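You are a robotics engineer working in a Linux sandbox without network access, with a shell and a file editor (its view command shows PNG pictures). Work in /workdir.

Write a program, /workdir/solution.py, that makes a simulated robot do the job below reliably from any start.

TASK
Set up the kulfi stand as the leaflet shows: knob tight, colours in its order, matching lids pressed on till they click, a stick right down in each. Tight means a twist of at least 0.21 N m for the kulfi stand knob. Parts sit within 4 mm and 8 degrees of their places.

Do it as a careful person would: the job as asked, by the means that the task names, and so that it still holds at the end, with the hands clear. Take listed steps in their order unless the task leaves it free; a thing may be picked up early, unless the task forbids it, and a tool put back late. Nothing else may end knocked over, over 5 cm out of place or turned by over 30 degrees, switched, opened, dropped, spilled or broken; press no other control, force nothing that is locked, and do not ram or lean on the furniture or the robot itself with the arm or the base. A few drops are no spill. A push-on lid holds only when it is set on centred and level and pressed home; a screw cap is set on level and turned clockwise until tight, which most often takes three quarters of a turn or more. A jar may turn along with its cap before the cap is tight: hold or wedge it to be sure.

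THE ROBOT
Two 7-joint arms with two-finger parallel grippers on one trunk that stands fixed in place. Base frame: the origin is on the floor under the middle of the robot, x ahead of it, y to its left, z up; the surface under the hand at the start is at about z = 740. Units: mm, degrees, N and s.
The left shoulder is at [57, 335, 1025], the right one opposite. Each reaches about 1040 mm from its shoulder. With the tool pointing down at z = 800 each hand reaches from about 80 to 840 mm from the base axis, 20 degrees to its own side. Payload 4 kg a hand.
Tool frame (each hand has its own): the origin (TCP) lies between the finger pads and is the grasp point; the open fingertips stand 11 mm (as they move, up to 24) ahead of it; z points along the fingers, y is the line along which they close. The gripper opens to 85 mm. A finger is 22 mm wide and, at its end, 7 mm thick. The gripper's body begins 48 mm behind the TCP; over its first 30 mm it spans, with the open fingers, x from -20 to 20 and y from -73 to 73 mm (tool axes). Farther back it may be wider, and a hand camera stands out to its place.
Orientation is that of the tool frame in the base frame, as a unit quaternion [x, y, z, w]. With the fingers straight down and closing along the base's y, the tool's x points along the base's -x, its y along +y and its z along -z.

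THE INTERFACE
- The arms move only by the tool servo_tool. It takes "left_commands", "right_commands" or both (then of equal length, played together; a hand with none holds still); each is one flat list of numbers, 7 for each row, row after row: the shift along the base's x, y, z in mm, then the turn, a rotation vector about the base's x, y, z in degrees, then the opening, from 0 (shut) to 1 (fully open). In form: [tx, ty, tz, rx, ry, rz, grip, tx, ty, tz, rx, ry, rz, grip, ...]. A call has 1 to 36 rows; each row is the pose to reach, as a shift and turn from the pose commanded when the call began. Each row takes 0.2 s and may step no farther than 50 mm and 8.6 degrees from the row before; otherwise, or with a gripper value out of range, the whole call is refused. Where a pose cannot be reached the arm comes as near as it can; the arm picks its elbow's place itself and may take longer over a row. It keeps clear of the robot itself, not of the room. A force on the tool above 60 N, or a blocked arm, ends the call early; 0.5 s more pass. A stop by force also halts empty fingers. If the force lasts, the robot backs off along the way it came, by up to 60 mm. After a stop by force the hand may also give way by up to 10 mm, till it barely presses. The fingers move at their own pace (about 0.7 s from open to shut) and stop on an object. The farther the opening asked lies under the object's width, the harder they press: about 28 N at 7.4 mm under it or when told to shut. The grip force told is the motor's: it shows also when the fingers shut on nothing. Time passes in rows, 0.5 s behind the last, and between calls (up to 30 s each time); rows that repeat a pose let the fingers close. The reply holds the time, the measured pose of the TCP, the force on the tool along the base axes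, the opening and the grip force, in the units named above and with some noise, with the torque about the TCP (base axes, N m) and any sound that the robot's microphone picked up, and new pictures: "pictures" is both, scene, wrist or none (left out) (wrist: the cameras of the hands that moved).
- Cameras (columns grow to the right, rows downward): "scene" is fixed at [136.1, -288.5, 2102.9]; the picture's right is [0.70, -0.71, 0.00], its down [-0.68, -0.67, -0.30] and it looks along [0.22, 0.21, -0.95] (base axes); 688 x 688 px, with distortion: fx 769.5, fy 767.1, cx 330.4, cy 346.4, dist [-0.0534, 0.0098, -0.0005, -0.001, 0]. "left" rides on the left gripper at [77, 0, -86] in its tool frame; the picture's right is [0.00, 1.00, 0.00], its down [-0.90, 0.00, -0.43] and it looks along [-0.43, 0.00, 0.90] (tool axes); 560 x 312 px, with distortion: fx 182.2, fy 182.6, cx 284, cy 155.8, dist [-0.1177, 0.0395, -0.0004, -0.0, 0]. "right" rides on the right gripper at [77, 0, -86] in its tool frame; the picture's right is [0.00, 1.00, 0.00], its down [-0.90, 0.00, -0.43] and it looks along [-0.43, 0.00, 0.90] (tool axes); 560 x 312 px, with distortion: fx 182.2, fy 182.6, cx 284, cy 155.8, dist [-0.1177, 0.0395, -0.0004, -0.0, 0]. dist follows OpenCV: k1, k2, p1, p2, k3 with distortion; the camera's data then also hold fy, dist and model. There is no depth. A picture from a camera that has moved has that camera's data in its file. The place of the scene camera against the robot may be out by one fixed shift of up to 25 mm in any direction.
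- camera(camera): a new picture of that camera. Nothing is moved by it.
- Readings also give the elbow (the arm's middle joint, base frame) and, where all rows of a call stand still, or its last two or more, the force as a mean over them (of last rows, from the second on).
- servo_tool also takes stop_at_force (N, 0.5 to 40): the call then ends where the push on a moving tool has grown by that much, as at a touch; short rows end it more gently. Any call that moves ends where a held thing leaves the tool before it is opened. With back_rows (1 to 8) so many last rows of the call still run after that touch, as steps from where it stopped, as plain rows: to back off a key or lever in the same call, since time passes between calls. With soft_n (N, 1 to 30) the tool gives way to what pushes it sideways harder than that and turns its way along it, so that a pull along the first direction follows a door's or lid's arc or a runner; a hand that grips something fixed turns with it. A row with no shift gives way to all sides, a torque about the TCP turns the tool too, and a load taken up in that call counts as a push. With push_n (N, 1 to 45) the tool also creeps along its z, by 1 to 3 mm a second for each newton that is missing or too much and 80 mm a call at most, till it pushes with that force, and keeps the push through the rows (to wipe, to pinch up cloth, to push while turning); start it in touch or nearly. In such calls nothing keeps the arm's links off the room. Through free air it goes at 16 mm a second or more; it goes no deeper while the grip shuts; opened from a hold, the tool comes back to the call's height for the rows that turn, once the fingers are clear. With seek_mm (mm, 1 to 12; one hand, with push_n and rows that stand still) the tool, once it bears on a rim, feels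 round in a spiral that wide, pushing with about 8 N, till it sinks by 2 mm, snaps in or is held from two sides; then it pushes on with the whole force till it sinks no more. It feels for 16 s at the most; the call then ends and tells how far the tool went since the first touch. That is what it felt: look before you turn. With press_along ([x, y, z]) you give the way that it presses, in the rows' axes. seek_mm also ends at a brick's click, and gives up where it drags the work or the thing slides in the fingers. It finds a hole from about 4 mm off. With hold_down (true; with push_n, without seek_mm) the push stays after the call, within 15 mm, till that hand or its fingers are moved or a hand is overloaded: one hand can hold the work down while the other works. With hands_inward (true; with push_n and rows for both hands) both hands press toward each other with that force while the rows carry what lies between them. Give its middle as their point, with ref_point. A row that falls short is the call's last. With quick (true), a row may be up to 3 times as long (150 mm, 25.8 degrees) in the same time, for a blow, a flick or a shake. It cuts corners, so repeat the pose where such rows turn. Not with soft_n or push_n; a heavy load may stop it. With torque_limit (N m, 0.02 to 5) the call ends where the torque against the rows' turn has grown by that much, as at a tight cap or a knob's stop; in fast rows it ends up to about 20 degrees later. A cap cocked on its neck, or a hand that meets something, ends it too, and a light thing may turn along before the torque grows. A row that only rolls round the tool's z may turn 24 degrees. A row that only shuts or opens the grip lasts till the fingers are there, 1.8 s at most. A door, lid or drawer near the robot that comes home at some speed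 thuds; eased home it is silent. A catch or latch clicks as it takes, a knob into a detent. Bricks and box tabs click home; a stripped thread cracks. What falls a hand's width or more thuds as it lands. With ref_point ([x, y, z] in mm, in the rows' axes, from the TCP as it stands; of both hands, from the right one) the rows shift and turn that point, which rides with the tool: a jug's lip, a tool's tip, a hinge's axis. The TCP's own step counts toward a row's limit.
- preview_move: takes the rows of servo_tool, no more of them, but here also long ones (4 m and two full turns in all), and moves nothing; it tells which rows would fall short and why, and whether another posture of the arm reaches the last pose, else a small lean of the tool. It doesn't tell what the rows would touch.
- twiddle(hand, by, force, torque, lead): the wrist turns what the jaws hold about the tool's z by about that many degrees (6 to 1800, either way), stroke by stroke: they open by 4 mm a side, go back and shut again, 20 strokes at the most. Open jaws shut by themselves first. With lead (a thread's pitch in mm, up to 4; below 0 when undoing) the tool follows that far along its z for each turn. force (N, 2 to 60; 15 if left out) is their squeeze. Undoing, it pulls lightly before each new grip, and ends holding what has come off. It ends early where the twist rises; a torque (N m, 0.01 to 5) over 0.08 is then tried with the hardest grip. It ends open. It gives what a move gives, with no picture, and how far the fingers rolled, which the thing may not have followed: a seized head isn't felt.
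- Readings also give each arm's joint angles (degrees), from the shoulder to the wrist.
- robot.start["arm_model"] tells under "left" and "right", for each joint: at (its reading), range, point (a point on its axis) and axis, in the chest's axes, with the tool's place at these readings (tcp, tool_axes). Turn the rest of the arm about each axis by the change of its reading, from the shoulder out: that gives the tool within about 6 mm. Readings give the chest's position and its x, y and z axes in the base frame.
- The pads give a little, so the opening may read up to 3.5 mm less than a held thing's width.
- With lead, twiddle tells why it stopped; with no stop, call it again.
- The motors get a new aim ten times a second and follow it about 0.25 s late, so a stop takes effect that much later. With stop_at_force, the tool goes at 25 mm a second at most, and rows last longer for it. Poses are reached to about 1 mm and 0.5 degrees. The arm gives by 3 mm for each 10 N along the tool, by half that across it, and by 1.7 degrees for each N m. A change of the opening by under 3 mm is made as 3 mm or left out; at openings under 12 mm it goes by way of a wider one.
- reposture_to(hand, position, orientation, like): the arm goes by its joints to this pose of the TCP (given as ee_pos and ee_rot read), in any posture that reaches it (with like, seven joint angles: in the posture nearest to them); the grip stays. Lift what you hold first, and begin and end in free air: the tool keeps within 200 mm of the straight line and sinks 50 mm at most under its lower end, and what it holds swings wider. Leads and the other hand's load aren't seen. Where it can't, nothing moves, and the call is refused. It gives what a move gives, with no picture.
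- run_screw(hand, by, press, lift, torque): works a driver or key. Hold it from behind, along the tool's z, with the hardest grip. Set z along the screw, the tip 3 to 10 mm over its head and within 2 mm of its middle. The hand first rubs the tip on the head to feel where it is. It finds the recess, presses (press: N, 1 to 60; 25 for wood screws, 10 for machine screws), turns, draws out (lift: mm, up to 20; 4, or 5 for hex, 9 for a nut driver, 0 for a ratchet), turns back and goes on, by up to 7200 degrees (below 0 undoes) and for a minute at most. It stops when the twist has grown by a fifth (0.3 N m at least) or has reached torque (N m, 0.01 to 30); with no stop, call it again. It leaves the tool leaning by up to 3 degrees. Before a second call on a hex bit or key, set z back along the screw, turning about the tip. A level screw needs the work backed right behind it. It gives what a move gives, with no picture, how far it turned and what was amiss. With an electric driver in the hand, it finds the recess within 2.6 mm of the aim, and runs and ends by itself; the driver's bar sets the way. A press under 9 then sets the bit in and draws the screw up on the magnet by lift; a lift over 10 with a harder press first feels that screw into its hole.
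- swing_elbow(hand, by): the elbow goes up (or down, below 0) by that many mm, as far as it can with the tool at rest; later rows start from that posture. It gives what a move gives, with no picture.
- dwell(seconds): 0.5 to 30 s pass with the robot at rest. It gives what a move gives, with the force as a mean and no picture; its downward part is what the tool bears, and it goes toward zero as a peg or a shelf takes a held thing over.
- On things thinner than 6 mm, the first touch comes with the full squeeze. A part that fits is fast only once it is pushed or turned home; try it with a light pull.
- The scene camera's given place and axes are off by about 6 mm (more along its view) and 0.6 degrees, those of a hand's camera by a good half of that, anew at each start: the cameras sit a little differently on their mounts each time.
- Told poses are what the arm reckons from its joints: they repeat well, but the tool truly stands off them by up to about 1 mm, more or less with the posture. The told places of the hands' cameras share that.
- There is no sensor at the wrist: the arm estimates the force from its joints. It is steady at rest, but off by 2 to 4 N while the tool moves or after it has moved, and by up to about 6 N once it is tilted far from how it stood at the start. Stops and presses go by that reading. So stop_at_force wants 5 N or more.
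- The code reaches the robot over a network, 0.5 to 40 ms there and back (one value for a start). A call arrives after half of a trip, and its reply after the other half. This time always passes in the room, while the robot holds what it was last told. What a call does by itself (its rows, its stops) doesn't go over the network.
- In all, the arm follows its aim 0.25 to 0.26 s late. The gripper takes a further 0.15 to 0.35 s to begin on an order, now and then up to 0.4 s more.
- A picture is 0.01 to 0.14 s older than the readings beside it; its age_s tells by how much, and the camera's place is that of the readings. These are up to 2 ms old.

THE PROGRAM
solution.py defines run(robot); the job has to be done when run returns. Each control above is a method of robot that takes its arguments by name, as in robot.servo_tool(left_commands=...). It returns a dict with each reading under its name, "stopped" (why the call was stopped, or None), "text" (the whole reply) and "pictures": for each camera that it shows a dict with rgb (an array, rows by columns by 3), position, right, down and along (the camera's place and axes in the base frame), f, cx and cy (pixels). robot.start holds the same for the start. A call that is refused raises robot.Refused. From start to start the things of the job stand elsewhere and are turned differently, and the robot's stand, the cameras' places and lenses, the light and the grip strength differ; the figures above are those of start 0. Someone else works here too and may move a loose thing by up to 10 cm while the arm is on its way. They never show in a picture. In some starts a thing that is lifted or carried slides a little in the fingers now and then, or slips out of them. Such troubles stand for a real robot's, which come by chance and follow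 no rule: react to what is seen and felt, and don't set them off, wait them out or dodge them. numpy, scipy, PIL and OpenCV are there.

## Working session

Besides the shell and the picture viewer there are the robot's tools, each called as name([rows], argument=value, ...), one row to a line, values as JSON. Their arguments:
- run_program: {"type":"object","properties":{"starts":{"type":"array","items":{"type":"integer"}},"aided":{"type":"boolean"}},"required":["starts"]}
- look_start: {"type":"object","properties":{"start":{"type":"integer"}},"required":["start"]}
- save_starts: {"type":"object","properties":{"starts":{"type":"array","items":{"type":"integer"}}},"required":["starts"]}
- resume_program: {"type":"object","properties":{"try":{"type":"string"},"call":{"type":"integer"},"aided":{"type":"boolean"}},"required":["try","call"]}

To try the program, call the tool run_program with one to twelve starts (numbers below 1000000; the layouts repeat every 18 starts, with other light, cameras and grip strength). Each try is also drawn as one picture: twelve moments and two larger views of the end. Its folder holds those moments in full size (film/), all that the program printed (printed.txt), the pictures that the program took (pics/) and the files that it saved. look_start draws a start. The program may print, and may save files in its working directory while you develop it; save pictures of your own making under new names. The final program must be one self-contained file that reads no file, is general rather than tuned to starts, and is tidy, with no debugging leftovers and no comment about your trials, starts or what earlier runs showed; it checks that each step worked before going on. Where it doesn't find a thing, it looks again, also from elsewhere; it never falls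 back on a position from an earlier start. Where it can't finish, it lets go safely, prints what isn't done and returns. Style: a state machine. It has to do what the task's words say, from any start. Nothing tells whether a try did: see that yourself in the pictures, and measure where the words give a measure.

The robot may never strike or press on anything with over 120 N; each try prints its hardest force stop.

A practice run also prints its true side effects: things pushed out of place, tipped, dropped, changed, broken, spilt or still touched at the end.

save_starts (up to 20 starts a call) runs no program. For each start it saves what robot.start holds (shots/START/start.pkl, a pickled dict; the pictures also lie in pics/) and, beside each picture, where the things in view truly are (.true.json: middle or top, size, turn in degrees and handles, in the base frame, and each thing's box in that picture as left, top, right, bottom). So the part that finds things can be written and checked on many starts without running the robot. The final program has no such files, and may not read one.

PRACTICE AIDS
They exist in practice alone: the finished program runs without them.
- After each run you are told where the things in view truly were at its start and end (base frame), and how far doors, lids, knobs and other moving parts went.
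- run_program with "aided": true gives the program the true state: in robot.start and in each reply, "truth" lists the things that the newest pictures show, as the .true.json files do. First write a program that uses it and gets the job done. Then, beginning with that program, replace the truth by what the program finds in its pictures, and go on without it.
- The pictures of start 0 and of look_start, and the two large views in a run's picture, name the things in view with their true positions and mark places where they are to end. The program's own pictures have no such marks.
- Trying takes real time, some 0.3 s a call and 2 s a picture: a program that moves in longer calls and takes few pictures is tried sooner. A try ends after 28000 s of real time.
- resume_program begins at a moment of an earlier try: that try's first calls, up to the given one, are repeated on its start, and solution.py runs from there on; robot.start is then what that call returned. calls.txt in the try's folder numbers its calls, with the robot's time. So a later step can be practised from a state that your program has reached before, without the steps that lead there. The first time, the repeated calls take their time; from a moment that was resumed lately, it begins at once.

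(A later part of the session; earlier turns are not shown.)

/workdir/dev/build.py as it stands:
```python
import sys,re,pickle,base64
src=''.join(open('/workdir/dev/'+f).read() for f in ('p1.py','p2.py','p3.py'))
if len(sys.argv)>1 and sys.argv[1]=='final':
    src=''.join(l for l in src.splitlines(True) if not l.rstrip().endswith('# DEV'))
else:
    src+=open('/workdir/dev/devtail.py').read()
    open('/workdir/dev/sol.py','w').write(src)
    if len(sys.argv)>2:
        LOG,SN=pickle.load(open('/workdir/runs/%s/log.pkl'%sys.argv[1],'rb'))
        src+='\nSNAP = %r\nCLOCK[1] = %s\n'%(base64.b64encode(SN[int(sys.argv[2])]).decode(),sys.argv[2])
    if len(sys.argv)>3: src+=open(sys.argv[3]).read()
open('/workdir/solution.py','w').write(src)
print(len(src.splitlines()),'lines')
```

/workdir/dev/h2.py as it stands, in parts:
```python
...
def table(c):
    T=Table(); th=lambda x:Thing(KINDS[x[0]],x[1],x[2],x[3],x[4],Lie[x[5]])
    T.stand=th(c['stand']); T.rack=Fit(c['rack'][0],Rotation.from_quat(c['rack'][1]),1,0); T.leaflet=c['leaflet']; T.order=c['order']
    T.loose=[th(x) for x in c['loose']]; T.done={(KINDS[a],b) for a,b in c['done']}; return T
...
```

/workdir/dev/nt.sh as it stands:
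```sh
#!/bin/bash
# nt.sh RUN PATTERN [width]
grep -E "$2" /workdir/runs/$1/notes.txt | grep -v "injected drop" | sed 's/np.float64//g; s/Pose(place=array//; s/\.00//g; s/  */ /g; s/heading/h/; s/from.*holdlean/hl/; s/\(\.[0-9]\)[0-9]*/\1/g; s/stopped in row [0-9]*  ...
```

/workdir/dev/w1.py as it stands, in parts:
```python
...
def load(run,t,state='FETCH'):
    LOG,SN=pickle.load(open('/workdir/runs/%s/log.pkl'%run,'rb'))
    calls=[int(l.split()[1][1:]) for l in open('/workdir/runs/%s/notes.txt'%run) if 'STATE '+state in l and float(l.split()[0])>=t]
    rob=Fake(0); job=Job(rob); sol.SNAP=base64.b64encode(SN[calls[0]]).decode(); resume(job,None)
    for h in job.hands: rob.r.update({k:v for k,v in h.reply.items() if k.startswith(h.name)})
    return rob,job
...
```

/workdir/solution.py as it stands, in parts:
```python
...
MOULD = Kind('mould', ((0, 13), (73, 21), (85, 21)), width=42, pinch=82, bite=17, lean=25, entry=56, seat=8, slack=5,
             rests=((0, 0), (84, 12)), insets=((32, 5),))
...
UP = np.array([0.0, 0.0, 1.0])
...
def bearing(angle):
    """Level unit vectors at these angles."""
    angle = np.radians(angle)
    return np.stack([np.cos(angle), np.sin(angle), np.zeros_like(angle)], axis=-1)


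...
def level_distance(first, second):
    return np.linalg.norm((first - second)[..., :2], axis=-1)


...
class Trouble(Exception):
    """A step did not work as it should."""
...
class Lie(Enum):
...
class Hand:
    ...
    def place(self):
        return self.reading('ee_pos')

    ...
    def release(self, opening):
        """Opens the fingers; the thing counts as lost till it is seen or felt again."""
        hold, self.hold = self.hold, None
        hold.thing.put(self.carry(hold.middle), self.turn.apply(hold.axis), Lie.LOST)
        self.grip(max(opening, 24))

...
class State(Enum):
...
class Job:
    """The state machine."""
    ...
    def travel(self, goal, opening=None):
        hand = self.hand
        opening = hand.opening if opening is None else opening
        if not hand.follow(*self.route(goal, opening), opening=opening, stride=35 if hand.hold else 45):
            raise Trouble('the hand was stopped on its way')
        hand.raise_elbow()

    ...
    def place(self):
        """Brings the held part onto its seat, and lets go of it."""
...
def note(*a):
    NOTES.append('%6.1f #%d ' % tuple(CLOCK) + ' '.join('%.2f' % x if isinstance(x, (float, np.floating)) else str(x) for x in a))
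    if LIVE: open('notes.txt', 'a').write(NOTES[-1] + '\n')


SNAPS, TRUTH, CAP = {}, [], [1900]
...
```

View /tmp/a.png

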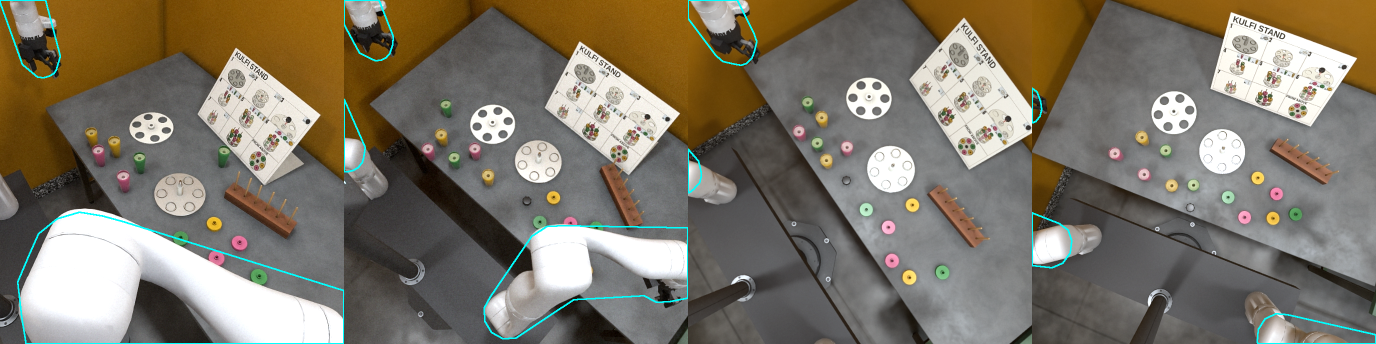

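```bash
cd /workdir/dev; cat > x8.py <<'E'


LAST = 8
TRIED, RNG = set(), []
CAP[0] = 1500
_lift, _complete = Job.lift, Job.complete


def lift(self):
    _lift(self)
    if not RNG: RNG.append(np.random.default_rng(int(self.robot.start['pictures']['scene']['rgb'].astype(int).sum()) % 100000))
    rng, hand, n = RNG[0], self.hand, len(self.table.done)
    kind = hand.hold.thing.kind
    if n in TRIED or not self.step or kind is not MOULD or n not in (2, 4): return
    TRIED.add(n)
    others = [t for t in self.table.loose if t.kind is MOULD and t.lie is Lie.READY]
    near = min(others, key=lambda t: level_distance(t.foot, hand.place))
    at = near.foot + rng.uniform(22, 40) * bearing(rng.uniform(0, 360))
    self.travel(replace(hand.pose, place=at * (1, 1, 0) + hand.place[2] * UP))
    note('INJECT drop mould', hand.place)
    hand.release(85)
    raise Trouble('injected drop')


def complete(self):
    state = _complete(self)
    if len(self.table.done) >= LAST:
        self.table.open_steps = lambda: []
        return State.DONE
    return state


Job.lift, Job.complete = lift, complete
_stroke = Job.stroke
def stroke(self):
    _stroke(self)
    return 0.5
Job.stroke = stroke
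E
python build.py; cat x8.py >> ../solution.py; python -c "import ast;ast.parse(open('/workdir/solution.py').read())"
```

```text
2140 lines
```

run_program(starts=[89,84,85,86,87,92], aided=true)

```text
start 89: the program ran to its end; ended at 1214 s after 781 calls; force stops 0; side effects: ku mould on the floor; picture: runs/034_start89/film.png
truly, at the start (base frame, mm): kulfi stand middle [607.0, 52.0, 780.0], turned -83.0 degrees; holed kulfi plate middle [704.0, 328.0, 748.0], turned -36.0 degrees; filled kulfi mould middle [425.0, 195.0, 782.0], turned 9.0 degrees; kulfi stick middle [684.0, -118.0, 813.0], turned -87.0 degrees; filled kulfi mould middle [489.0, 413.0, 782.0], turned -58.0 degrees; kulfi stick middle [688.0, -158.0, 813.0], turned -87.0 degrees; filled kulfi mould middle [404.0, 337.0, 782.0], turned -61.0 degrees; kulfi stick middle [689.0, -197.0, 813.0], turned -87.0 degrees; filled kulfi mould middle [499.0, 336.0, 782.0], turned -102.0 degrees; kulfi stick middle [693.0, -238.0, 813.0], turned -87.0 degrees; filled kulfi mould middle [433.0, 265.0, 782.0], turned 17.0 degrees; kulfi stick middle [695.0, -278.0, 813.0], turned -87.0 degrees; filled kulfi mould middle [510.0, 194.0, 782.0], turned 126.0 degrees; kulfi stick middle [696.0, -317.0, 813.0], turned -87.0 degrees; kulfi stand knob middle [446.0, 107.0, 753.0], turned 147.0 degrees; kulfi mould lid middle [433.0, -293.0, 749.0], turned -115.0 degrees
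truly, at the end (base frame, mm): kulfi stand middle [607.0, 51.0, 780.0], turned -83.0 degrees; holed kulfi plate middle [607.0, 51.0, 800.0], turned -23.0 degrees; kulfi stick middle [684.0, -118.0, 813.0], turned -87.0 degrees; filled kulfi mould middle [549.0, 75.0, 791.0], turned 5.0 degrees; kulfi stick middle [688.0, -158.0, 813.0], turned -87.0 degrees; filled kulfi mould middle [557.0, 14.0, 791.0], turned 179.0 degrees; kulfi stick middle [689.0, -197.0, 813.0], turned -87.0 degrees; filled kulfi mould middle [614.0, -10.0, 790.0], turned -133.0 degrees; kulfi stick middle [693.0, -238.0, 813.0], turned -87.0 degrees; filled kulfi mould middle [664.0, 27.0, 790.0], turned 15.0 degrees; kulfi stick middle [695.0, -278.0, 813.0], turned -87.0 degrees; filled kulfi mould middle [657.0, 88.0, 790.0], turned 113.0 degrees; kulfi stick middle [696.0, -317.0, 813.0], turned -87.0 degrees; kulfi stand knob middle [607.0, 51.0, 828.0], turned -128.0 degrees; kulfi mould lid middle [433.0, -293.0, 749.0], turned -115.0 degrees; kulfi mould lid middle [446.0, -19.0, 749.0], turned -145.0 degrees
72 FETCH: the plate slipped out of the fingers
201 the knob is tight at 0.50 N m
219 FETCH: injected drop
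326 a mould is not in sight
404 FETCH: injected drop
499 a mould is not in sight
671 a mould is not in sight
846 a mould is not in sight
976 a mould is not in sight
1130 a mould is not in sight
1208 a mould is not in sight
1214 not done: mould 6, lid 1, lid 2, lid 3, lid 4, lid 5, lid 6, stick 1, stick 2, stick 3, stick 4, stick 5, stick 6

start 84: the program ran to its end; ended at 870 s after 577 calls; force stops 0; side effects: ku mould on the floor; picture: runs/034_start84/film.png
truly, at the start (base frame, mm): kulfi stand middle [516.0, -40.0, 780.0], turned -95.0 degrees; holed kulfi plate middle [565.0, 188.0, 748.0], turned 22.0 degrees; filled kulfi mould middle [337.0, 41.0, 782.0], turned -45.0 degrees; kulfi stick middle [559.0, -284.0, 813.0], turned -59.0 degrees; filled kulfi mould middle [373.0, 145.0, 782.0], turned -32.0 degrees; kulfi stick middle [582.0, -318.0, 813.0], turned -59.0 degrees; filled kulfi mould middle [389.0, 248.0, 782.0], turned 122.0 degrees; kulfi stick middle [601.0, -352.0, 813.0], turned -59.0 degrees; filled kulfi mould middle [433.0, 360.0, 782.0], turned 129.0 degrees; kulfi stick middle [623.0, -386.0, 813.0], turned -59.0 degrees; filled kulfi mould middle [313.0, 287.0, 782.0], turned 167.0 degrees; kulfi stick middle [644.0, -420.0, 813.0], turned -59.0 degrees; filled kulfi mould middle [282.0, -48.0, 782.0], turned 145.0 degrees; kulfi stick middle [663.0, -455.0, 813.0], turned -59.0 degrees; kulfi stand knob middle [355.0, -24.0, 753.0], turned 94.0 degrees; kulfi mould lid middle [345.0, -407.0, 749.0], turned 173.0 degrees
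truly, at the end (base frame, mm): kulfi stand middle [517.0, -40.0, 780.0], turned -95.0 degrees; holed kulfi plate middle [517.0, -41.0, 800.0], turned 25.0 degrees; filled kulfi mould middle [140.0, 265.0, 18.0], turned -173.0 degrees; kulfi stick middle [559.0, -284.0, 813.0], turned -59.0 degrees; filled kulfi mould middle [567.0, -76.0, 790.0], turned -12.0 degrees; kulfi stick middle [582.0, -318.0, 813.0], turned -59.0 degrees; filled kulfi mould middle [460.0, -67.0, 791.0], turned 122.0 degrees; kulfi stick middle [601.0, -352.0, 813.0], turned -59.0 degrees; filled kulfi mould middle [511.0, -103.0, 791.0], turned -87.0 degrees; kulfi stick middle [623.0, -386.0, 813.0], turned -59.0 degrees; filled kulfi mould middle [465.0, -5.0, 791.0], turned 127.0 degrees; kulfi stick middle [644.0, -420.0, 813.0], turned -59.0 degrees; filled kulfi mould middle [572.0, -15.0, 791.0], turned -175.0 degrees; kulfi stick middle [663.0, -455.0, 813.0], turned -59.0 degrees; kulfi stand knob middle [517.0, -40.0, 828.0], turned -143.0 degrees; kulfi mould lid middle [345.0, -407.0, 749.0], turned 173.0 degrees
129 the knob is tight at 0.50 N m
148 FETCH: injected drop
202 a mould is not in sight
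276 FETCH: injected drop
385 a mould is not in sight
496 a mould is not in sight
500 FETCH: the hand was stopped on its way
515 SURVEY: the hand was stopped on its way
606 a mould is not in sight
775 a mould is not in sight
863 a mould is not in sight
870 not done: mould 6, lid 1, lid 2, lid 3, lid 4, lid 5, lid 6, stick 1, stick 2, stick 3, stick 4, stick 5, stick 6

start 85: the program ran to its end; ended at 589 s after 405 calls; force stops 0; side effects: ku mould on the floor; picture: runs/034_start85/film.png
truly, at the start (base frame, mm): kulfi stand middle [513.0, -24.0, 780.0], turned -85.0 degrees; holed kulfi plate middle [584.0, 240.0, 748.0], turned 150.0 degrees; filled kulfi mould middle [343.0, 129.0, 782.0], turned -165.0 degrees; kulfi stick middle [636.0, -231.0, 813.0], turned -121.0 degrees; filled kulfi mould middle [666.0, 60.0, 782.0], turned -131.0 degrees; kulfi stick middle [617.0, -267.0, 813.0], turned -121.0 degrees; filled kulfi mould middle [337.0, 49.0, 782.0], turned 13.0 degrees; kulfi stick middle [595.0, -300.0, 813.0], turned -121.0 degrees; filled kulfi mould middle [364.0, 291.0, 782.0], turned -81.0 degrees; kulfi stick middle [575.0, -335.0, 813.0], turned -121.0 degrees; filled kulfi mould middle [418.0, 164.0, 782.0], turned 53.0 degrees; kulfi stick middle [554.0, -369.0, 813.0], turned -121.0 degrees; filled kulfi mould middle [496.0, 404.0, 782.0], turned 96.0 degrees; kulfi stick middle [532.0, -402.0, 813.0], turned -121.0 degrees; kulfi stand knob middle [375.0, -125.0, 753.0], turned -109.0 degrees; kulfi mould lid middle [450.0, -411.0, 749.0], turned -115.0 degrees
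truly, at the end (base frame, mm): kulfi stand middle [513.0, -25.0, 780.0], turned -85.0 degrees; holed kulfi plate middle [513.0, -25.0, 800.0], turned 155.0 degrees; filled kulfi mould middle [517.0, -87.0, 790.0], turned -164.0 degrees; kulfi stick middle [636.0, -231.0, 813.0], turned -121.0 degrees; filled kulfi mould middle [568.0, -51.0, 791.0], turned -92.0 degrees; kulfi stick middle [617.0, -267.0, 813.0], turned -121.0 degrees; filled kulfi mould middle [564.0, 10.0, 790.0], turned 14.0 degrees; kulfi stick middle [595.0, -300.0, 813.0], turned -121.0 degrees; filled kulfi mould middle [507.0, 36.0, 790.0], turned -101.0 degrees; kulfi stick middle [575.0, -335.0, 813.0], turned -121.0 degrees; filled kulfi mould middle [267.0, 221.0, 18.0], turned -100.0 degrees; kulfi stick middle [554.0, -369.0, 813.0], turned -121.0 degrees; filled kulfi mould middle [461.0, -61.0, 791.0], turned 87.0 degrees; kulfi stick middle [532.0, -402.0, 813.0], turned -121.0 degrees; kulfi stand knob middle [513.0, -25.0, 828.0], turned -14.0 degrees; kulfi mould lid middle [450.0, -411.0, 749.0], turned -115.0 degrees
126 the knob is tight at 0.50 N m
145 FETCH: injected drop
261 FETCH: injected drop
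336 a mould is not in sight
498 a mould is not in sight
581 a mould is not in sight
589 not done: mould 5, lid 1, lid 2, lid 3, lid 4, lid 5, lid 6, stick 1, stick 2, stick 3, stick 4, stick 5, stick 6

start 86: the program ran to its end; ended at 707 s after 401 calls; force stops 0; side effects: none; picture: runs/034_start86/film.png
truly, at the start (base frame, mm): kulfi stand middle [607.0, 42.0, 780.0], turned -86.0 degrees; holed kulfi plate middle [669.0, 316.0, 748.0], turned -16.0 degrees; filled kulfi mould middle [418.0, 128.0, 782.0], turned -128.0 degrees; kulfi stick middle [738.0, -142.0, 813.0], turned -105.0 degrees; filled kulfi mould middle [433.0, 211.0, 782.0], turned -66.0 degrees; kulfi stick middle [729.0, -181.0, 813.0], turned -105.0 degrees; filled kulfi mould middle [477.0, 372.0, 782.0], turned -85.0 degrees; kulfi stick middle [718.0, -219.0, 813.0], turned -105.0 degrees; filled kulfi mould middle [392.0, 377.0, 782.0], turned -113.0 degrees; kulfi stick middle [709.0, -259.0, 813.0], turned -105.0 degrees; filled kulfi mould middle [476.0, 296.0, 782.0], turned -21.0 degrees; kulfi stick middle [699.0, -297.0, 813.0], turned -105.0 degrees; filled kulfi mould middle [368.0, 220.0, 782.0], turned 95.0 degrees; kulfi stick middle [687.0, -335.0, 813.0], turned -105.0 degrees; kulfi stand knob middle [457.0, -29.0, 753.0], turned 38.0 degrees; kulfi mould lid middle [419.0, -272.0, 749.0], turned -52.0 degrees
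truly, at the end (base frame, mm): kulfi stand middle [609.0, 41.0, 780.0], turned -85.0 degrees; holed kulfi plate middle [609.0, 41.0, 800.0], turned -25.0 degrees; filled kulfi mould middle [615.0, -21.0, 790.0], turned -142.0 degrees; kulfi stick middle [738.0, -142.0, 813.0], turned -105.0 degrees; filled kulfi mould middle [665.0, 15.0, 790.0], turned 152.0 degrees; kulfi stick middle [729.0, -181.0, 813.0], turned -105.0 degrees; filled kulfi mould middle [659.0, 76.0, 790.0], turned -106.0 degrees; kulfi stick middle [718.0, -219.0, 813.0], turned -105.0 degrees; filled kulfi mould middle [603.0, 102.0, 790.0], turned -152.0 degrees; kulfi stick middle [709.0, -259.0, 813.0], turned -105.0 degrees; filled kulfi mould middle [553.0, 66.0, 790.0], turned -21.0 degrees; kulfi stick middle [699.0, -297.0, 813.0], turned -105.0 degrees; filled kulfi mould middle [558.0, 5.0, 790.0], turned 94.0 degrees; kulfi stick middle [687.0, -335.0, 813.0], turned -105.0 degrees; kulfi stand knob middle [609.0, 41.0, 828.0], turned 133.0 degrees; kulfi mould lid middle [419.0, -272.0, 749.0], turned -52.0 degrees
125 the knob is tight at 0.50 N m
145 FETCH: injected drop
350 FETCH: injected drop
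707 the kulfi stand is set up

start 87: the program ran to its end; ended at 967 s after 577 calls; force stops 0; side effects: none; picture: runs/034_start87/film.png
truly, at the start (base frame, mm): kulfi stand middle [508.0, -21.0, 780.0], turned -88.0 degrees; holed kulfi plate middle [586.0, 237.0, 748.0], turned -63.0 degrees; filled kulfi mould middle [336.0, 132.0, 782.0], turned 145.0 degrees; kulfi stick middle [692.0, -197.0, 813.0], turned -113.0 degrees; filled kulfi mould middle [645.0, -25.0, 782.0], turned -51.0 degrees; kulfi stick middle [678.0, -235.0, 813.0], turned -113.0 degrees; filled kulfi mould middle [346.0, 44.0, 782.0], turned 38.0 degrees; kulfi stick middle [661.0, -270.0, 813.0], turned -113.0 degrees; filled kulfi mould middle [419.0, 298.0, 782.0], turned -92.0 degrees; kulfi stick middle [647.0, -308.0, 813.0], turned -113.0 degrees; filled kulfi mould middle [367.0, 377.0, 782.0], turned 19.0 degrees; kulfi stick middle [632.0, -345.0, 813.0], turned -113.0 degrees; filled kulfi mould middle [360.0, 233.0, 782.0], turned 178.0 degrees; kulfi stick middle [615.0, -381.0, 813.0], turned -113.0 degrees; kulfi stand knob middle [348.0, -44.0, 753.0], turned -109.0 degrees; kulfi mould lid middle [390.0, -408.0, 749.0], turned -168.0 degrees
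truly, at the end (base frame, mm): kulfi stand middle [509.0, -21.0, 780.0], turned -88.0 degrees; holed kulfi plate middle [509.0, -21.0, 800.0], turned -88.0 degrees; filled kulfi mould middle [511.0, -83.0, 790.0], turned 144.0 degrees; kulfi stick middle [692.0, -197.0, 813.0], turned -113.0 degrees; filled kulfi mould middle [455.0, 8.0, 790.0], turned 104.0 degrees; kulfi stick middle [678.0, -235.0, 813.0], turned -113.0 degrees; filled kulfi mould middle [561.0, 13.0, 790.0], turned 62.0 degrees; kulfi stick middle [661.0, -270.0, 813.0], turned -113.0 degrees; filled kulfi mould middle [506.0, 41.0, 790.0], turned -22.0 degrees; kulfi stick middle [647.0, -308.0, 813.0], turned -113.0 degrees; filled kulfi mould middle [564.0, -50.0, 793.0], turned 70.0 degrees; kulfi stick middle [632.0, -345.0, 813.0], turned -113.0 degrees; filled kulfi mould middle [457.0, -53.0, 791.0], turned 178.0 degrees; kulfi stick middle [615.0, -381.0, 813.0], turned -113.0 degrees; kulfi stand knob middle [509.0, -21.0, 828.0], turned -15.0 degrees; kulfi mould lid middle [390.0, -408.0, 749.0], turned -168.0 degrees
125 the knob is tight at 0.50 N m
144 FETCH: injected drop
260 FETCH: injected drop
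335 SET_ASIDE: the mould slipped out of the fingers
397 SET_ASIDE: the mould slipped out of the fingers
471 a mould is not in sight
509 CHECK_MOULD: the mould leans in its hole
816 PLACE: the mould slipped out of the fingers
968 the kulfi stand is set up

start 92: the program ran to its end; ended at 686 s after 389 calls; force stops 0; side effects: none; picture: runs/034_start92/film.png
truly, at the start (base frame, mm): kulfi stand middle [603.0, -18.0, 780.0], turned -90.0 degrees; holed kulfi plate middle [718.0, 204.0, 748.0], turned 176.0 degrees; filled kulfi mould middle [414.0, 174.0, 782.0], turned -176.0 degrees; kulfi stick middle [681.0, -160.0, 813.0], turned -72.0 degrees; filled kulfi mould middle [533.0, 205.0, 782.0], turned -89.0 degrees; kulfi stick middle [696.0, -198.0, 813.0], turned -72.0 degrees; filled kulfi mould middle [491.0, 385.0, 782.0], turned -24.0 degrees; kulfi stick middle [706.0, -236.0, 813.0], turned -72.0 degrees; filled kulfi mould middle [464.0, 72.0, 782.0], turned 143.0 degrees; kulfi stick middle [720.0, -274.0, 813.0], turned -72.0 degrees; filled kulfi mould middle [418.0, -80.0, 782.0], turned 93.0 degrees; kulfi stick middle [733.0, -312.0, 813.0], turned -72.0 degrees; filled kulfi mould middle [387.0, -215.0, 782.0], turned -147.0 degrees; kulfi stick middle [743.0, -350.0, 813.0], turned -72.0 degrees; kulfi stand knob middle [475.0, -99.0, 753.0], turned -80.0 degrees; kulfi mould lid middle [450.0, -313.0, 749.0], turned -73.0 degrees
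truly, at the end (base frame, mm): kulfi stand middle [604.0, -17.0, 780.0], turned -90.0 degrees; holed kulfi plate middle [604.0, -17.0, 800.0], turned 151.0 degrees; filled kulfi mould middle [605.0, -78.0, 793.0], turned -176.0 degrees; kulfi stick middle [681.0, -160.0, 813.0], turned -72.0 degrees; filled kulfi mould middle [550.0, 14.0, 790.0], turned -45.0 degrees; kulfi stick middle [696.0, -198.0, 813.0], turned -72.0 degrees; filled kulfi mould middle [551.0, -48.0, 791.0], turned -94.0 degrees; kulfi stick middle [706.0, -236.0, 813.0], turned -72.0 degrees; filled kulfi mould middle [603.0, 45.0, 790.0], turned 36.0 degrees; kulfi stick middle [720.0, -274.0, 813.0], turned -72.0 degrees; filled kulfi mould middle [657.0, -47.0, 790.0], turned 93.0 degrees; kulfi stick middle [733.0, -312.0, 813.0], turned -72.0 degrees; filled kulfi mould middle [657.0, 15.0, 790.0], turned -44.0 degrees; kulfi stick middle [743.0, -350.0, 813.0], turned -72.0 degrees; kulfi stand knob middle [604.0, -17.0, 828.0], turned 10.0 degrees; kulfi mould lid middle [450.0, -313.0, 749.0], turned -73.0 degrees
133 the knob is tight at 0.50 N m
152 FETCH: injected drop
488 FETCH: injected drop
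686 the kulfi stand is set up
```

```bash
cd /workdir/dev; ./nt.sh 034_start84 "stopped|plan|TROUBLE|Trouble" 170 | awk '$1>440 && $1<530' | head -20; echo; grep -n "" /workdir/runs/034_start84/notes.txt | awk '$2>485 && $2<520' | cut -c1-200 | head -40
```

```text
 497.7 #316 STOP (left hand): the arm was blocked (upper arm on something outside)
 498.9 #317 STOP stopped (left hand): the arm was blocked (upper arm on something outside)
 498.9 #318 plan mould yellow READY to 2 cost 2 left lean 5 h -10 hl 5
 500.1 #319 STOP (left hand): the arm was blocked
 500.1 #319 PRINT FETCH: the hand was stopped on its way
 501.1 #320 STOP (left hand): the arm was blocked (upper arm on something outside)
 502.3 #321 STOP stopped (left hand): the arm was blocked (upper arm on something outside)
 503.3 #323 STOP (left hand): the arm was blocked (upper arm on something outside)
 504.5 #324 STOP stopped (left hand): the arm was blocked (upper arm on something outside)
 514.6 #331 STOP (left hand): the arm was blocked
 514.6 #331 PRINT SURVEY: the hand was stopped on its way
 515.6 #332 STOP (left hand): the arm was blocked (upper arm on something outside)

227: 486.6 #304 standing 0.04 0.00 0.00 [333.64 314.01 740.  ]
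228: 486.6 #304 standing 0.15 0.58 0.05 [465.46  -7.21 748.  ]
229: 486.6 #304 made out 0.16 [317.41 330.8  844.54] [-0.84 -0.19 -0.51]
230: 486.6 #304 refined 0.09 0.06 [319.05 333.46 846.09] [-0.85 -0.29 -0.45]
231: 486.6 #304 made out 0.10 [320.38 274.08 870.28] [-0.38  0.68 -0.63]
232: 486.6 #304 refined 0.03 -0.02 [321.59 270.11 868.68] [-0.37  0.76 -0.53]
233: 491.3 #308   PREVIEW left hand would fall short: row 2, 3, 4, 5, 6, 7, 8 (row 2: joint 4 at its end (1 is at the shoulder); short by 36.0 mm and 25.0 degrees; another posture of the arm reaches t
234: 491.3 #308 out of reach left 3.87 Pose(place=array([152.88, 175.24, 908.75]), heading=np.float64(40.0), lean=np.int64(25))
235: 491.3 #309   PREVIEW left hand would fall short: row 2, 3, 4 (row 2: joint 4 at its end (1 is at the shoulder); short by 36.0 mm and 27.0 degrees; another posture of the arm reaches the last pose
236: 491.3 #309 out of reach left 4.71 Pose(place=array([185.87, 147.58, 908.75]), heading=np.float64(60.0), lean=np.int64(25))
237: 495.6 #315 standing 0.18 0.12 -0.10 [209.36 338.72 740.  ]
238: 495.6 #315 made out 0.31 [192.44 181.29 771.33] [ 0.24 -0.87  0.43]
239: 495.6 #315 refined 0.44 -0.06 [189.96 181.33 768.88] [ 0.23 -0.89  0.39]
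240: 495.6 #315 made out 0.30 [168.87 328.06 769.87] [-0.16  0.96 -0.22]
241: 495.6 #315 refined 0.13 0.10 [167.64 327.83 767.3 ] [-0.12  0.98 -0.18]
242: 495.6 #315 PRINT a mould is not in sight
243: 497.7 #316   ! {'the left upper arm leant on something, up to 52 N': '', 'hardest press of base, trunk or arm so far': '51 N', 'stops so far': 1}
244: 497.7 #316   STOP stopped in row 3 (left hand): the arm was blocked (upper arm on something outside); the commanded pose is now the measured one
245: 498.9 #317   ! {'the left upper arm leant on something, up to 62 N': '', 'hardest press of base, trunk or arm so far': '58 N', 'stops so far': 2}
246: 498.9 #317   STOP stopped (left hand): the arm was blocked (upper arm on something outside); the commanded pose is now the measured one
247: 498.9 #317 STATE FETCH 4 MB 323 cpu 51.86
248: 498.9 #318 plan mould yellow READY to 2 cost 2.00 left lean 5 heading -10.00 from [612.41 261.9  740.  ] holdlean 5.00
249: 500.1 #319   ! {'the left upper arm leant on something, up to 43 N': '', 'hardest press of base, trunk or arm so far': '58 N', 'stops so far': 3}
250: 500.1 #319   STOP stopped in row 3 (left hand): the arm was blocked; the commanded pose is now the measured one
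251: 500.1 #319 PRINT FETCH: the hand was stopped on its way
252: 500.1 #319 STATE SET_ASIDE 4 MB 323 cpu 52.06
253: 501.1 #320   ! {'the left upper arm leant on something, up to 59 N': '', 'hardest press of base, trunk or arm so far': '58 N', 'stops so far': 4}
254: 501.1 #320   STOP stopped in row 3 (left hand): the arm was blocked (upper arm on something outside); the commanded pose is now the measured one
255: 502.3 #321   ! {'the left upper arm leant on something, up to 63 N': '', 'hardest press of base, trunk or arm so far': '59 N', 'stops so far': 5}
256: 502.3 #321   STOP stopped (left hand): the arm was blocked (upper arm on something outside); the commanded pose is now the measured one
257: 502.3 #321 STATE SURVEY 4 MB 323 cpu 52.09
258: 503.3 #323   ! {'the left upper arm leant on something, up to 62 N': '', 'hardest press of base, trunk or arm so far': '59 N', 'stops so far': 6}
259: 503.3 #323   STOP stopped in row 3 (left hand): the arm was blocked (upper arm on something outside); the commanded pose is now the measured one
260: 504.5 #324   ! {'the left upper arm leant on something, up to 44 N': '', 'hardest press of base, trunk or arm so far': '59 N', 'stops so far': 7}
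261: 504.5 #324   STOP stopped (left hand): the arm was blocked (upper arm on something outside); the commanded pose is now the measured one
262: 507.0 #325   ! {'the left upper arm leant on something, up to 8 N': '', 'hardest press of base, trunk or arm so far': '59 N', 'stops so far': 7}
263: 509.2 #327   ! {'the left upper arm leant on something, up to 11 N': '', 'hardest press of base, trunk or arm so far': '59 N', 'stops so far': 7}
264: 512.7 #329   ! {'the left upper arm leant on something, up to 18 N': '', 'hardest press of base, trunk or arm so far': '59 N', 'stops so far': 7}
265: 513.7 #330   ! {'the left upper arm leant on something, up to 10 N': '', 'hardest press of base, trunk or arm so far': '59 N', 'stops so far': 7}
266: 514.6 #331   ! {'the left upper arm leant on something, up to 56 N': '', 'hardest press of base, trunk or arm so far': '59 N', 'stops so far': 8}
```

```bash
cd /workdir/dev; for r in 92 87 86; do echo == $r; ./nt.sh 034_start$r "plan|grasp|INJECT|enter|found" 130 | head -60; done | head -120
```

```text
== 92
 54.2 #28 plan plate light READY to None cost 1.4 left lean 5 h -10 hl 5
 67.3 #34 grasp left -0.6 err [ 0.2 0.1 -0.6]
 89.7 #50 plan knob dark READY to None cost 2.3 right lean 0 h 0 hl 0
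 97.8 #56 grasp left 0.0 err [-0.1 0.5 0.0]
 134.7 #78 plan mould yellow READY to 2 cost 0.8 right lean 0 h 40 hl 0
 144.2 #82 grasp left -0.5 err [-0.7 0.4 -0.5 ]
 150.3 #85 INJECT drop mould [541.9 179.6 939.6]
 225.3 #125 plan mould yellow ASTRAY to ASIDE cost -4.8 left lean -15 h -70 hl 69.7
 245.1 #128 grasp left -0.0 err [-0.0 0.3 -0.0]
 329.1 #176 plan mould green READY to 1 cost 2.1 left lean 15 h -30 hl 15
 340.9 #180 grasp left 0.2 err [-0.0 0.3 0.2 ]
 365.8 #196 plan mould yellow READY to 2 cost 2.1 right lean 0 h 50 hl 0
 374.1 #200 grasp left -0.1 err [-0.5 -0.4 -0.1 ]
 391.6 #214 plan mould green ASTRAY to ASIDE cost 0.1 right lean 10 h -40 hl -74.5
 407.2 #217 grasp left 0.3 err [0.4 0.8 0.3]
 472.1 #255 plan mould pink READY to 0 cost 3.0 right lean 15 h 90 hl 15
 480.8 #259 grasp left -0.6 err [ 0.4 0.6 -0.6 ]
 487.1 #262 INJECT drop mould [ 586.2 -337.4 940.4]
 567.9 #311 plan mould pink READY to 0 cost 3.5 right lean 15 h -40 hl 15
 574.8 #315 grasp left -0.2 err [ 0.5 -0.3 -0.2 ]
 600.2 #332 plan mould green READY to 4 cost 1.7 right lean 0 h 0 hl 0
 608.8 #336 grasp left 0 err [ 0.1 -0.4 0. ]
 631.6 #352 plan mould yellow READY to 5 cost 2.6 left lean 5 h -10 hl 5
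 638.7 #356 grasp left -0.2 err [-0.3 0.6 -0.2]
 656.1 #370 plan mould pink READY to 3 cost 2.7 left lean 0 h 10 hl 0
 663.0 #374 grasp left -0.5 err [-0.3 -0.3 -0.5 ]
== 87
 53.3 #28 plan plate light READY to None cost 1.3 left lean 0 h -10 hl 0
 66.0 #34 grasp left -0.7 err [-0.1 0.8 -0.7]
 81.1 #48 plan knob dark READY to None cost 0.8 left lean 0 h -50 hl 0
 87.7 #54 grasp left 0.1 err [-0.0 -0.4 0.1]
 126.1 #76 plan mould pink READY to 0 cost 1.0 left lean 0 h -50 hl 0
 136.5 #81 grasp left -0.1 err [ 0.1 -0.0 -0.1 ]
 142.5 #84 INJECT drop mould [335.5 92.9 940.1]
 189.3 #114 plan mould yellow READY to 2 cost 1.3 left lean 0 h -80 hl 0
 198.3 #118 grasp left 0.3 err [0.1 0.4 0.3 ]
 215.2 #132 plan mould pink READY to 0 cost 1.1 left lean 0 h -40 hl 0
 222.3 #136 grasp left 0 err [-0.2 0.2 0. ]
 243.9 #152 plan mould green READY to 1 cost 2.4 right lean 10 h 30 hl 10
 251.5 #156 grasp left -0.2 err [-0.2 -0.3 -0.2]
 258.7 #159 INJECT drop mould [376.6 209.1 939.4]
 310.2 #188 plan mould green ASTRAY to ASIDE cost -3.8 left lean -15 h -50 hl 69.9
 324.6 #191 grasp left -0.0 err [-0.4 0.0 -0.0]
 376.7 #224 plan mould green ASTRAY to ASIDE cost -4.2 left lean 15 h 80 hl -68.8
 390.5 #227 grasp left 0.7 err [-0.1 0.8 0.7]
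 482.3 #286 plan mould green READY to 1 cost 4.4 left lean -5 h 10 hl -5
 488.4 #290 grasp left -0.0 err [-0.0 0.2 -0.0]
 611.0 #367 plan mould pink READY to 3 cost 2.3 left lean 0 h -20 hl 0
 617.6 #371 grasp left 0.5 err [-0.1 -0.2 0.5 ]
 634.6 #385 plan mould yellow READY to 5 cost 4.7 left lean 0 h -10 hl 0
 643.4 #389 grasp left -0.6 err [ 0.1 -0.5 -0.6 ]
 660.3 #403 plan mould green ASTRAY to ASIDE cost 6.8 left lean -35 h 60 hl 117.8
 670.7 #406 grasp left -0.0 err [-0.3 -0.1 -0.0]
 729.2 #442 plan mould green ASTRAY to ASIDE cost -0.8 left lean -45 h 80 hl 40.1
 742.7 #445 grasp left 0.5 err [ 0.3 -0.3 0.5 ]
 802.6 #480 plan mould green READY to 4 cost 2.7 left lean 0 h -10 hl 0
 809.4 #484 grasp left -0.3 err [ 0.2 0.1 -0.3 ]
 858.4 #517 plan mould green ASTRAY to ASIDE cost 5.6 left lean 0 h 0 hl 84.4
 869.9 #520 grasp left -0.3 err [ 0.0 0.3 -0.3]
 936.5 #557 plan mould green READY to 4 cost 2.3 left lean 0 h -10 hl 0
 943.3 #561 grasp left -0.2 err [-0.1 -0.4 -0.2 ]
== 86
 54.4 #28 plan plate light READY to None cost 1.4 left lean 0 h 0 hl 0
 67.1 #34 grasp left -0.0 err [-0.0 0.5 -0.0]
 83.0 #48 plan knob dark READY to None cost 1.1 left lean 0 h -40 hl 0
 89.8 #54 grasp left 0.4 err [-0.1 0.8 0.4]
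 126.2 #76 plan mould yellow READY to 2 cost 1.7 left lean 5 h -30 hl 5
 137.1 #81 grasp left -0.1 err [-0.3 -0.1 -0.1]
 143.3 #84 INJECT drop mould [434.7 177.7 939.4]
 196.7 #115 plan mould yellow ASTRAY to ASIDE cost -8.9 left lean -25 h -90 hl 60.6
 216.4 #118 grasp left -0.5 err [-0.6 0.0 -0.5]
 276.7 #154 plan mould yellow READY to 2 cost 2.1 left lean 10 h 0 hl 10
 285.3 #158 grasp left 0.2 err [-0.7 0.3 0.2]
 302.5 #172 plan mould pink READY to 0 cost 2.2 left lean 5 h 10 hl 5
 310.9 #176 grasp left -0.1 err [-0.3 0.0 -0.1]
 334.0 #192 plan mould green READY to 1 cost 4.3 right lean 15 h 50 hl 15
 342.6 #196 grasp left -0 err [ 0.1 -0.1 -0. ]
 348.8 #199 INJECT drop mould [501.1 283.5 939.1]
 419.8 #239 plan mould green ASTRAY to ASIDE cost -4.6 left lean -25 h -30 hl 59.9
 438.0 #242 grasp left -0.6 err [ 0.4 0.2 -0.6]
 518.5 #288 plan mould green READY to 1 cost 5.0 left lean 15 h 0 hl 15
 529.6 #292 grasp left -0.2 err [-0.1 -0.1 -0.2 ]
 547.5 #306 plan mould pink READY to 3 cost 1.5 left lean 0 h -20 hl 0
 557.9 #310 grasp left 0.1 err [-0.0 -0.4 0.1 ]
 574.6 #324 plan mould yellow READY to 5 cost 2.2 left lean 0 h 10 hl 0
 584.7 #328 grasp left 0.1 err [0.0 0.1 0.1 ]
 602.0 #342 plan mould green ASTRAY to ASIDE cost -2.3 left lean -25 h 130 hl 60.9
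 618.5 #346 grasp left 0.0 err [ 0.3 -0.2 0.0]
 677.8 #382 plan mould green READY to 4 cost 2.2 left lean 0 h -10 hl 0
 684.7 #386 grasp left 0.1 err [-0.5 -0.1 0.1 ]
```

```bash
cd /workdir/dev; sed -n '1,40p;205,399p' p2.py | grep -v "# DEV$"
```

```text
def find_slide(view, top, axis):
    """How far a held stick has slid down, going by where its dark top ends in the slit between the pads."""
    slides = np.arange(26, -18, -0.25)
    light = sample(view.edge_image('light'), view.project(top - slides[:, None] * axis))
    rise = (light[12:] - light[:-12]) * (light[:-12] < 0.5 * TABLE_GREY)
    steep = np.flatnonzero(rise > 0.25 * TABLE_GREY)
    return slides[6 + steep[0] + rise[steep[0]:][:12].argmax()] if len(steep) else math.nan


def find_tip(view, pinch, tip):
    """The pixel at which a held stick ends against the bare table; None if it is not seen."""
    start, end = view.project(np.array([pinch + 0.3 * (tip - pinch), tip]))
    length = np.linalg.norm(end - start)
    along = (end - start) / length
    across = along[::-1] * (1, -1)
    runs, sides = np.arange(0, length + 40, 0.25), np.arange(-20, 20.1, 0.25)
    pixels = start + runs[:, None, None] * along + sides[:, None] * across
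    strip = sample(view.edge_image('wood'), pixels, cv2.INTER_CUBIC)
    ridge = cv2.GaussianBlur(strip - np.median(strip, axis=1, keepdims=True), (0, 0), sigmaX=3, sigmaY=1)
    first, last = np.reshape(np.meshgrid(np.arange(-4, 4.1, 0.25), np.arange(-5, 5.1, 0.25)), (2, -1, 1))
    lines = np.clip(first + (last - first) * runs / length, -20, 20)
    strengths = ridge[np.arange(len(runs)), np.round((lines + 20) * 4).astype(int)]
    best = strengths[:, runs < length].sum(1).argmax()
    strength = strengths[best]
    faded = np.flatnonzero(strength < 0.3 * np.median(strength[:40]))
    if np.median(strength[:40]) < 8 or not len(faded) or faded[0] < 40:
        return None
    end = np.flatnonzero(strength[:faded[0] + 1] > 0.5 * np.median(strength[faded[0] - 36:faded[0] - 14]))[-1]
    return start + runs[end] * along + lines[best, end] * across


# ---------------------------------------------------------------------------------------------
# Moving

FULL_OPENING = 85.0
UPPER_ARM, FOREARM, WRIST_TO_TCP = 420.0, 315.0, 310.0
HEADINGS = np.arange(-220.0, 221.0, 10.0)
OVER_ALL = TABLE + 112      # clear of every part but the sticks

    @property
    def lean(self):
        """The tool's lean at which the thing is upright."""
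        return math.degrees(math.atan2(self.axis[0], -self.axis[2]))

    @property
    def middle(self):
        return self.foot + self.thing.kind.height / 2 * self.axis

    @property
    def points(self):
        return self.foot + self.turn.apply(hull_points(self.thing.kind.solid, 24))

    def pose_for(self, foot, heading):
        """The tool's pose at which the thing stands upright on this foot."""
        return Pose(foot - attitude(heading, self.lean).apply(self.foot), heading, self.lean)


class Hand:
    """One arm, with its gripper, its camera and what it holds."""

    def __init__(self, robot, name):
        self.robot, self.name, self.side = robot, name, 1 if name == 'left' else -1
        self.reply = robot.start
        self.shoulder = np.add(robot.start['chest position'], robot.start['arm_model'][name]['point'][1])
        self.rest = Pose(np.array([380.0, 560.0 * self.side, 1020.0]), 30.0 * self.side)
        self.camera = Camera(robot.start['pictures'][name], self.place, self.turn)
        self.opening, self.hold = FULL_OPENING, None
        self.clicked = False    # whether a click was heard since it last took something

    def reading(self, key):
        return np.array(self.reply[f'{self.name}_{key}'], float)

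    @property
    def place(self):
        return self.reading('ee_pos')

    @property
    def turn(self):
        return Rotation.from_quat(self.reading('ee_rot'))

    @property
    def width(self):
        return float(self.reading('gripper_width'))

    @property
    def twist(self):
        """The torque against a clockwise turn."""
        return float(self.reading('moment')[2])

    @property
    def pose(self):
        closing, fingers = self.turn.as_matrix().T[1:]
        ahead = self.azimuth(self.place)
        heading = ahead + wrap(math.degrees(math.atan2(closing[0], -closing[1])) - ahead)
        return Pose(self.place, heading, math.degrees(math.atan2(fingers @ bearing(heading), -fingers[2])))

    @property
    def limbs(self):
        """Convex bodies that enclose the upper arm, the forearm and the hand."""
        joints = [self.shoulder, self.reading('elbow'), self.carry(-WRIST_TO_TCP * UP), self.carry(-50 * UP)]
        ball = hull_points(((-50, 35), (0, 60), (50, 35)), 12)
        return [np.vstack([first + ball, second + ball]) for first, second in zip(joints, joints[1:])]

    def carry(self, points):
        """Where these points of the tool frame lie now."""
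        return self.place + self.turn.apply(points)

    def points(self, opening):
        """Points on the hand and its load, in the tool frame."""
        return np.vstack([finger_points(max(opening, self.width)), HOUSING] + ([self.hold.points] if self.hold else []))

    def azimuth(self, place):
        return np.degrees(np.arctan2(place[..., 1] - self.shoulder[1], place[..., 0] - self.shoulder[0]))

    def strain(self, pose):
        """How hard it is to take a pose with the elbow up; 0 is easy, 10 too hard."""
        def angle(first, second):
            return np.degrees(np.arctan2(first, second))

        across, closing, fingers = np.moveaxis(pose.turn.as_matrix(), -1, 0)
        wrist = pose.place - WRIST_TO_TCP * fingers
        span = np.linalg.norm(wrist - self.shoulder, axis=-1)
        pitch = (np.arcsin((wrist - self.shoulder)[..., 2] / span)
                 - np.arccos(np.clip((span ** 2 + FOREARM ** 2 - UPPER_ARM ** 2) / (2 * span * FOREARM), -1, 1)))
        forearm = yawed(self.azimuth(wrist)) * pitched(-np.degrees(pitch))
        along, sideways, over = np.moveaxis(forearm.inv().apply(fingers), -1, 0)
        bend, roll = angle(np.hypot(sideways, over), along), angle(np.abs(sideways), -over)
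        spin = angle(np.abs(forearm.inv().apply(closing)[..., 0]), forearm.inv().apply(across)[..., 0])
        crowding = 380 - level_distance(wrist, self.shoulder * (1, -1, 1))
        excess = np.maximum.reduce([(span - 660) / 65, (310 - span) / 55, (30 - bend) / 18, (bend - 100) / 20,
                                    (roll - 100) / 40, (spin - 135) / 35, crowding / 80, 0 * span])
        swing = np.abs(pose.heading - self.azimuth(pose.place))
        return 10 * excess ** 2 + (swing / 130) ** 2 + 100 * (swing > 135)

    def can_reach(self, *goals):
        """Whether the arm could go through the poses."""
        start, back, rows = self.pose, self.turn.inv(), [np.zeros(7)]
        for goal in goals:
            for pose in (start.toward(goal, share) for share in (0.25, 0.5, 0.75, 1)):
                turn = (pose.turn * back).as_rotvec(degrees=True)
                turn = min(turn, turn - 360 * unit(turn), key=lambda option: np.linalg.norm(option - rows[-1][3:6]))
                rows.append(np.r_[pose.place - self.place, turn, self.opening / FULL_OPENING])
            start = goal
        preview = self.robot.preview_move(**{f'{self.name}_commands': np.ravel(rows[1:]).tolist()})
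        return 'fall short' not in preview['text']

    def send(self, rows, **options):
        """Plays rows of shift, turn and opening, all in mm and degrees; listens, and minds the load."""
        rows = np.array(rows, float)
        self.opening = rows[-1, 6]
        rows[:, 6] = np.clip(rows[:, 6] / FULL_OPENING, 0, 1)
        self.reply = self.robot.servo_tool(**{f'{self.name}_commands': rows.ravel().tolist()}, **options)
        self.clicked |= 'snap' in str(self.reply.get('heard'))
        if self.hold and not self.clicked:
            kind = self.hold.thing.kind
            if 'left the tool' in str(self.reply['stopped']) or self.width < 0.8 * kind.width - 2:
                self.release(kind.width + 14)
                raise Trouble(f'the {kind.name} slipped out of the fingers')
        return self.reply

    def follow(self, *goals, opening=None, stride=45.0, **options):
        """Goes through the poses in straight lines, and comes to rest; tells whether nothing stopped it."""
        opening = self.opening if opening is None else opening
        askew = (self.pose.turn * self.turn.inv()).as_rotvec(degrees=True)
        if np.linalg.norm(askew) > 4:
            self.send([[0, 0, 0, *turn, opening] for turn in np.linspace(0, askew, 2 + int(np.linalg.norm(askew) / 6))])
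        path = [self.pose]
        for goal in goals:
            path += steps_between(path[-1], goal, stride) + [goal]
        start, place, turn = path.pop(0), self.place, self.turn
        while path:
            chunk = list(itertools.takewhile(lambda pose: abs(pose.heading - start.heading) < 120, path[:36]))
            self.send([[*(pose.place - place), *(pose.turn * turn.inv()).as_rotvec(degrees=True), opening]
                       for pose in chunk], **options)
            start, path = chunk[-1], path[len(chunk):]
            place, turn = start.place, start.turn
            if self.reply['stopped'] or np.linalg.norm(self.place - place) > 40:
                return False
        return True

    def feel_down(self, goal, slack):
        """Lowers the tool till it meets something twice, or is within slack of the goal; gives the height left."""
        for _ in range(5):
            before = self.place[2]
            if self.follow(goal, stride=5, stop_at_force=8):
                break
            if before - self.place[2] < 1.5 or self.place[2] - goal.place[2] < slack:
                break
        return self.place[2] - goal.place[2]

    def press(self, force):
        """Pushes down with about this force, and eases off again."""
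        self.send([[0, 0, -GIVE * force * share, 0, 0, 0, self.opening] for share in (0.4, 0.7, 0.9, 1, 1, 1, 0.5, 0)])

    def grip(self, opening):
        self.send([[0, 0, 0, 0, 0, 0, opening]])

    def release(self, opening):
        """Opens the fingers; the thing counts as lost till it is seen or felt again."""
        hold, self.hold = self.hold, None
        hold.thing.put(self.carry(hold.middle), self.turn.apply(hold.axis), Lie.LOST)
        self.grip(max(opening, 24))

    def view(self):
        picture = self.robot.camera(camera=self.name)['pictures'][self.name]
        return View(picture, self.camera, self.place, self.turn, self.width)

    def read_slide(self, view):
        top = self.carry(self.hold.foot + STICK.height * self.hold.axis)
        return find_slide(view, top, self.turn.apply(self.hold.axis))

    def past_load(self, view):
        return view.hiding([self.carry(self.hold.points)]) if self.hold else view

    def vantage(self, point, heading, lean, distance):
        """A pose from which the camera sees the point clear of the fingers."""
        sight = np.array([-0.07, 0, 1]) * distance + self.camera.place
        return Pose(point - attitude(heading, lean).apply(sight), heading, lean)

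    def raise_elbow(self):
        """Keeps the forearm off the things on the table."""
        height = self.reading('elbow')[2]
        if height < LOW_ELBOW:
            with contextlib.suppress(self.robot.Refused):
                self.reply = self.robot.swing_elbow(hand=self.name, by=LOW_ELBOW + 150 - height)

    def unfold(self):
        """Takes the resting pose with the elbow up and the wrist joints in mid-range, if the arm can."""
        with contextlib.suppress(self.robot.Refused):
            self.reply = self.robot.reposture_to(hand=self.name, position=self.rest.place.tolist(),
                                                 orientation=self.rest.turn.as_quat().tolist(),
                                                 like=[-30 * self.side, 20, 0, 95, 0, 70, 0])
```

```bash
cd /workdir/dev; cat > /tmp/l.py <<'E'
import pickle,sys,numpy as np
sys.path.insert(0,'/workdir/dev')
import sol; 
import __main__
for k,v in vars(sol).items():
    if isinstance(v,type): setattr(__main__,k,v)
LOG,_=pickle.load(open('/workdir/runs/%s/log.pkl'%sys.argv[1],'rb'))
for i in range(int(sys.argv[2]),int(sys.argv[3])):
    n,a,r=LOG[i][:3]
    if n in('preview_move','camera'): continue
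    h=sys.argv[4]
    print(i,n,len(a.get(h+'_commands',[]))//7,np.round(r[h+'_ee_pos']).astype(int),np.round(r[h+'_elbow']).astype(int),np.round(r[h+'_joint angles']).astype(int),(r['stopped'] or '')[:20])
E
python /tmp/l.py 034_start84 285 335 left
```

```text
286 servo_tool 11 [538 346 877] [ 218  551 1346] [-53  41 -57 112  32  29  22] 
289 servo_tool 16 [609 150 879] [ 308  114 1287] [  42   51   24   67    6   71 -105] 
290 servo_tool 2 [610 145 878] [ 314  110 1278] [  42   53   25   64    5   74 -107] 
293 servo_tool 11 [606 252 928] [ 354  314 1325] [  4  44  -1  63  -5  81 -34] 
296 servo_tool 16 [363 355 884] [  90  530 1394] [-79  29 -64 132   3  28  76] 
299 servo_tool 16 [380 158 883] [ 303  296 1367] [  10   36  -56  116   56   70 -151] 
300 servo_tool 4 [382 130 883] [ 322  265 1347] [  16   41  -52  106   50   76 -160] 
303 servo_tool 13 [394 247 932] [ 319  530 1290] [-36  52 -88 105  44  84 -63] 
306 servo_tool 16 [264 342 937] [ 256  688 1129] [ -59   76 -134  132   46  100   13] 
311 servo_tool 7 [242 284 958] [ 275  539 1320] [ -41   46 -116  129   39   89  -14] 
314 servo_tool 8 [247 380 908] [ 138  743 1008] [ -77   93 -135  132   47  101   22] 
316 servo_tool 17 [250 376 909] [ 134  744 1012] [ -78   92 -134  132   47  100   22] stopped in row 3 (le
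317 reposture_to 0 [247 374 908] [ 136  744 1014] [ -77   92 -133  132   47   99   22] stopped (left hand):
319 servo_tool 16 [257 370 906] [ 138  744 1016] [ -77   92 -132  132   49   98   20] stopped in row 3 (le
320 servo_tool 18 [260 367 907] [ 136  744 1017] [ -77   92 -132  132   49   97   19] stopped in row 3 (le
321 reposture_to 0 [256 366 905] [ 139  744 1020] [ -77   91 -131  132   49   96   18] stopped (left hand):
323 servo_tool 18 [259 362 906] [ 137  744 1022] [ -77   91 -132  133   49   95   17] stopped in row 3 (le
324 reposture_to 0 [256 361 904] [ 142  743 1026] [ -77   90 -131  133   48   95   17] stopped (left hand):
325 servo_tool 0 [256 361 904] [ 142  743 1026] [ -77   90 -131  133   48   95   17] 
327 servo_tool 0 [255 361 904] [ 141  743 1026] [ -77   90 -131  133   48   95   17] 
329 servo_tool 0 [256 361 904] [ 141  743 1026] [ -77   90 -131  133   48   95   17] 
330 reposture_to 0 [255 361 904] [ 141  743 1026] [ -77   90 -131  133   48   95   17] 
331 servo_tool 14 [260 355 907] [ 139  744 1031] [ -77   90 -132  134   49   93   15] stopped in row 3 (le
332 servo_tool 18 [262 352 908] [ 138  744 1032] [ -77   90 -132  135   50   92   14] stopped in row 3 (le
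333 reposture_to 0 [ 380  560 1020] [ 135  393 1434] [-37  14  -2  96   0  71   5] 
```

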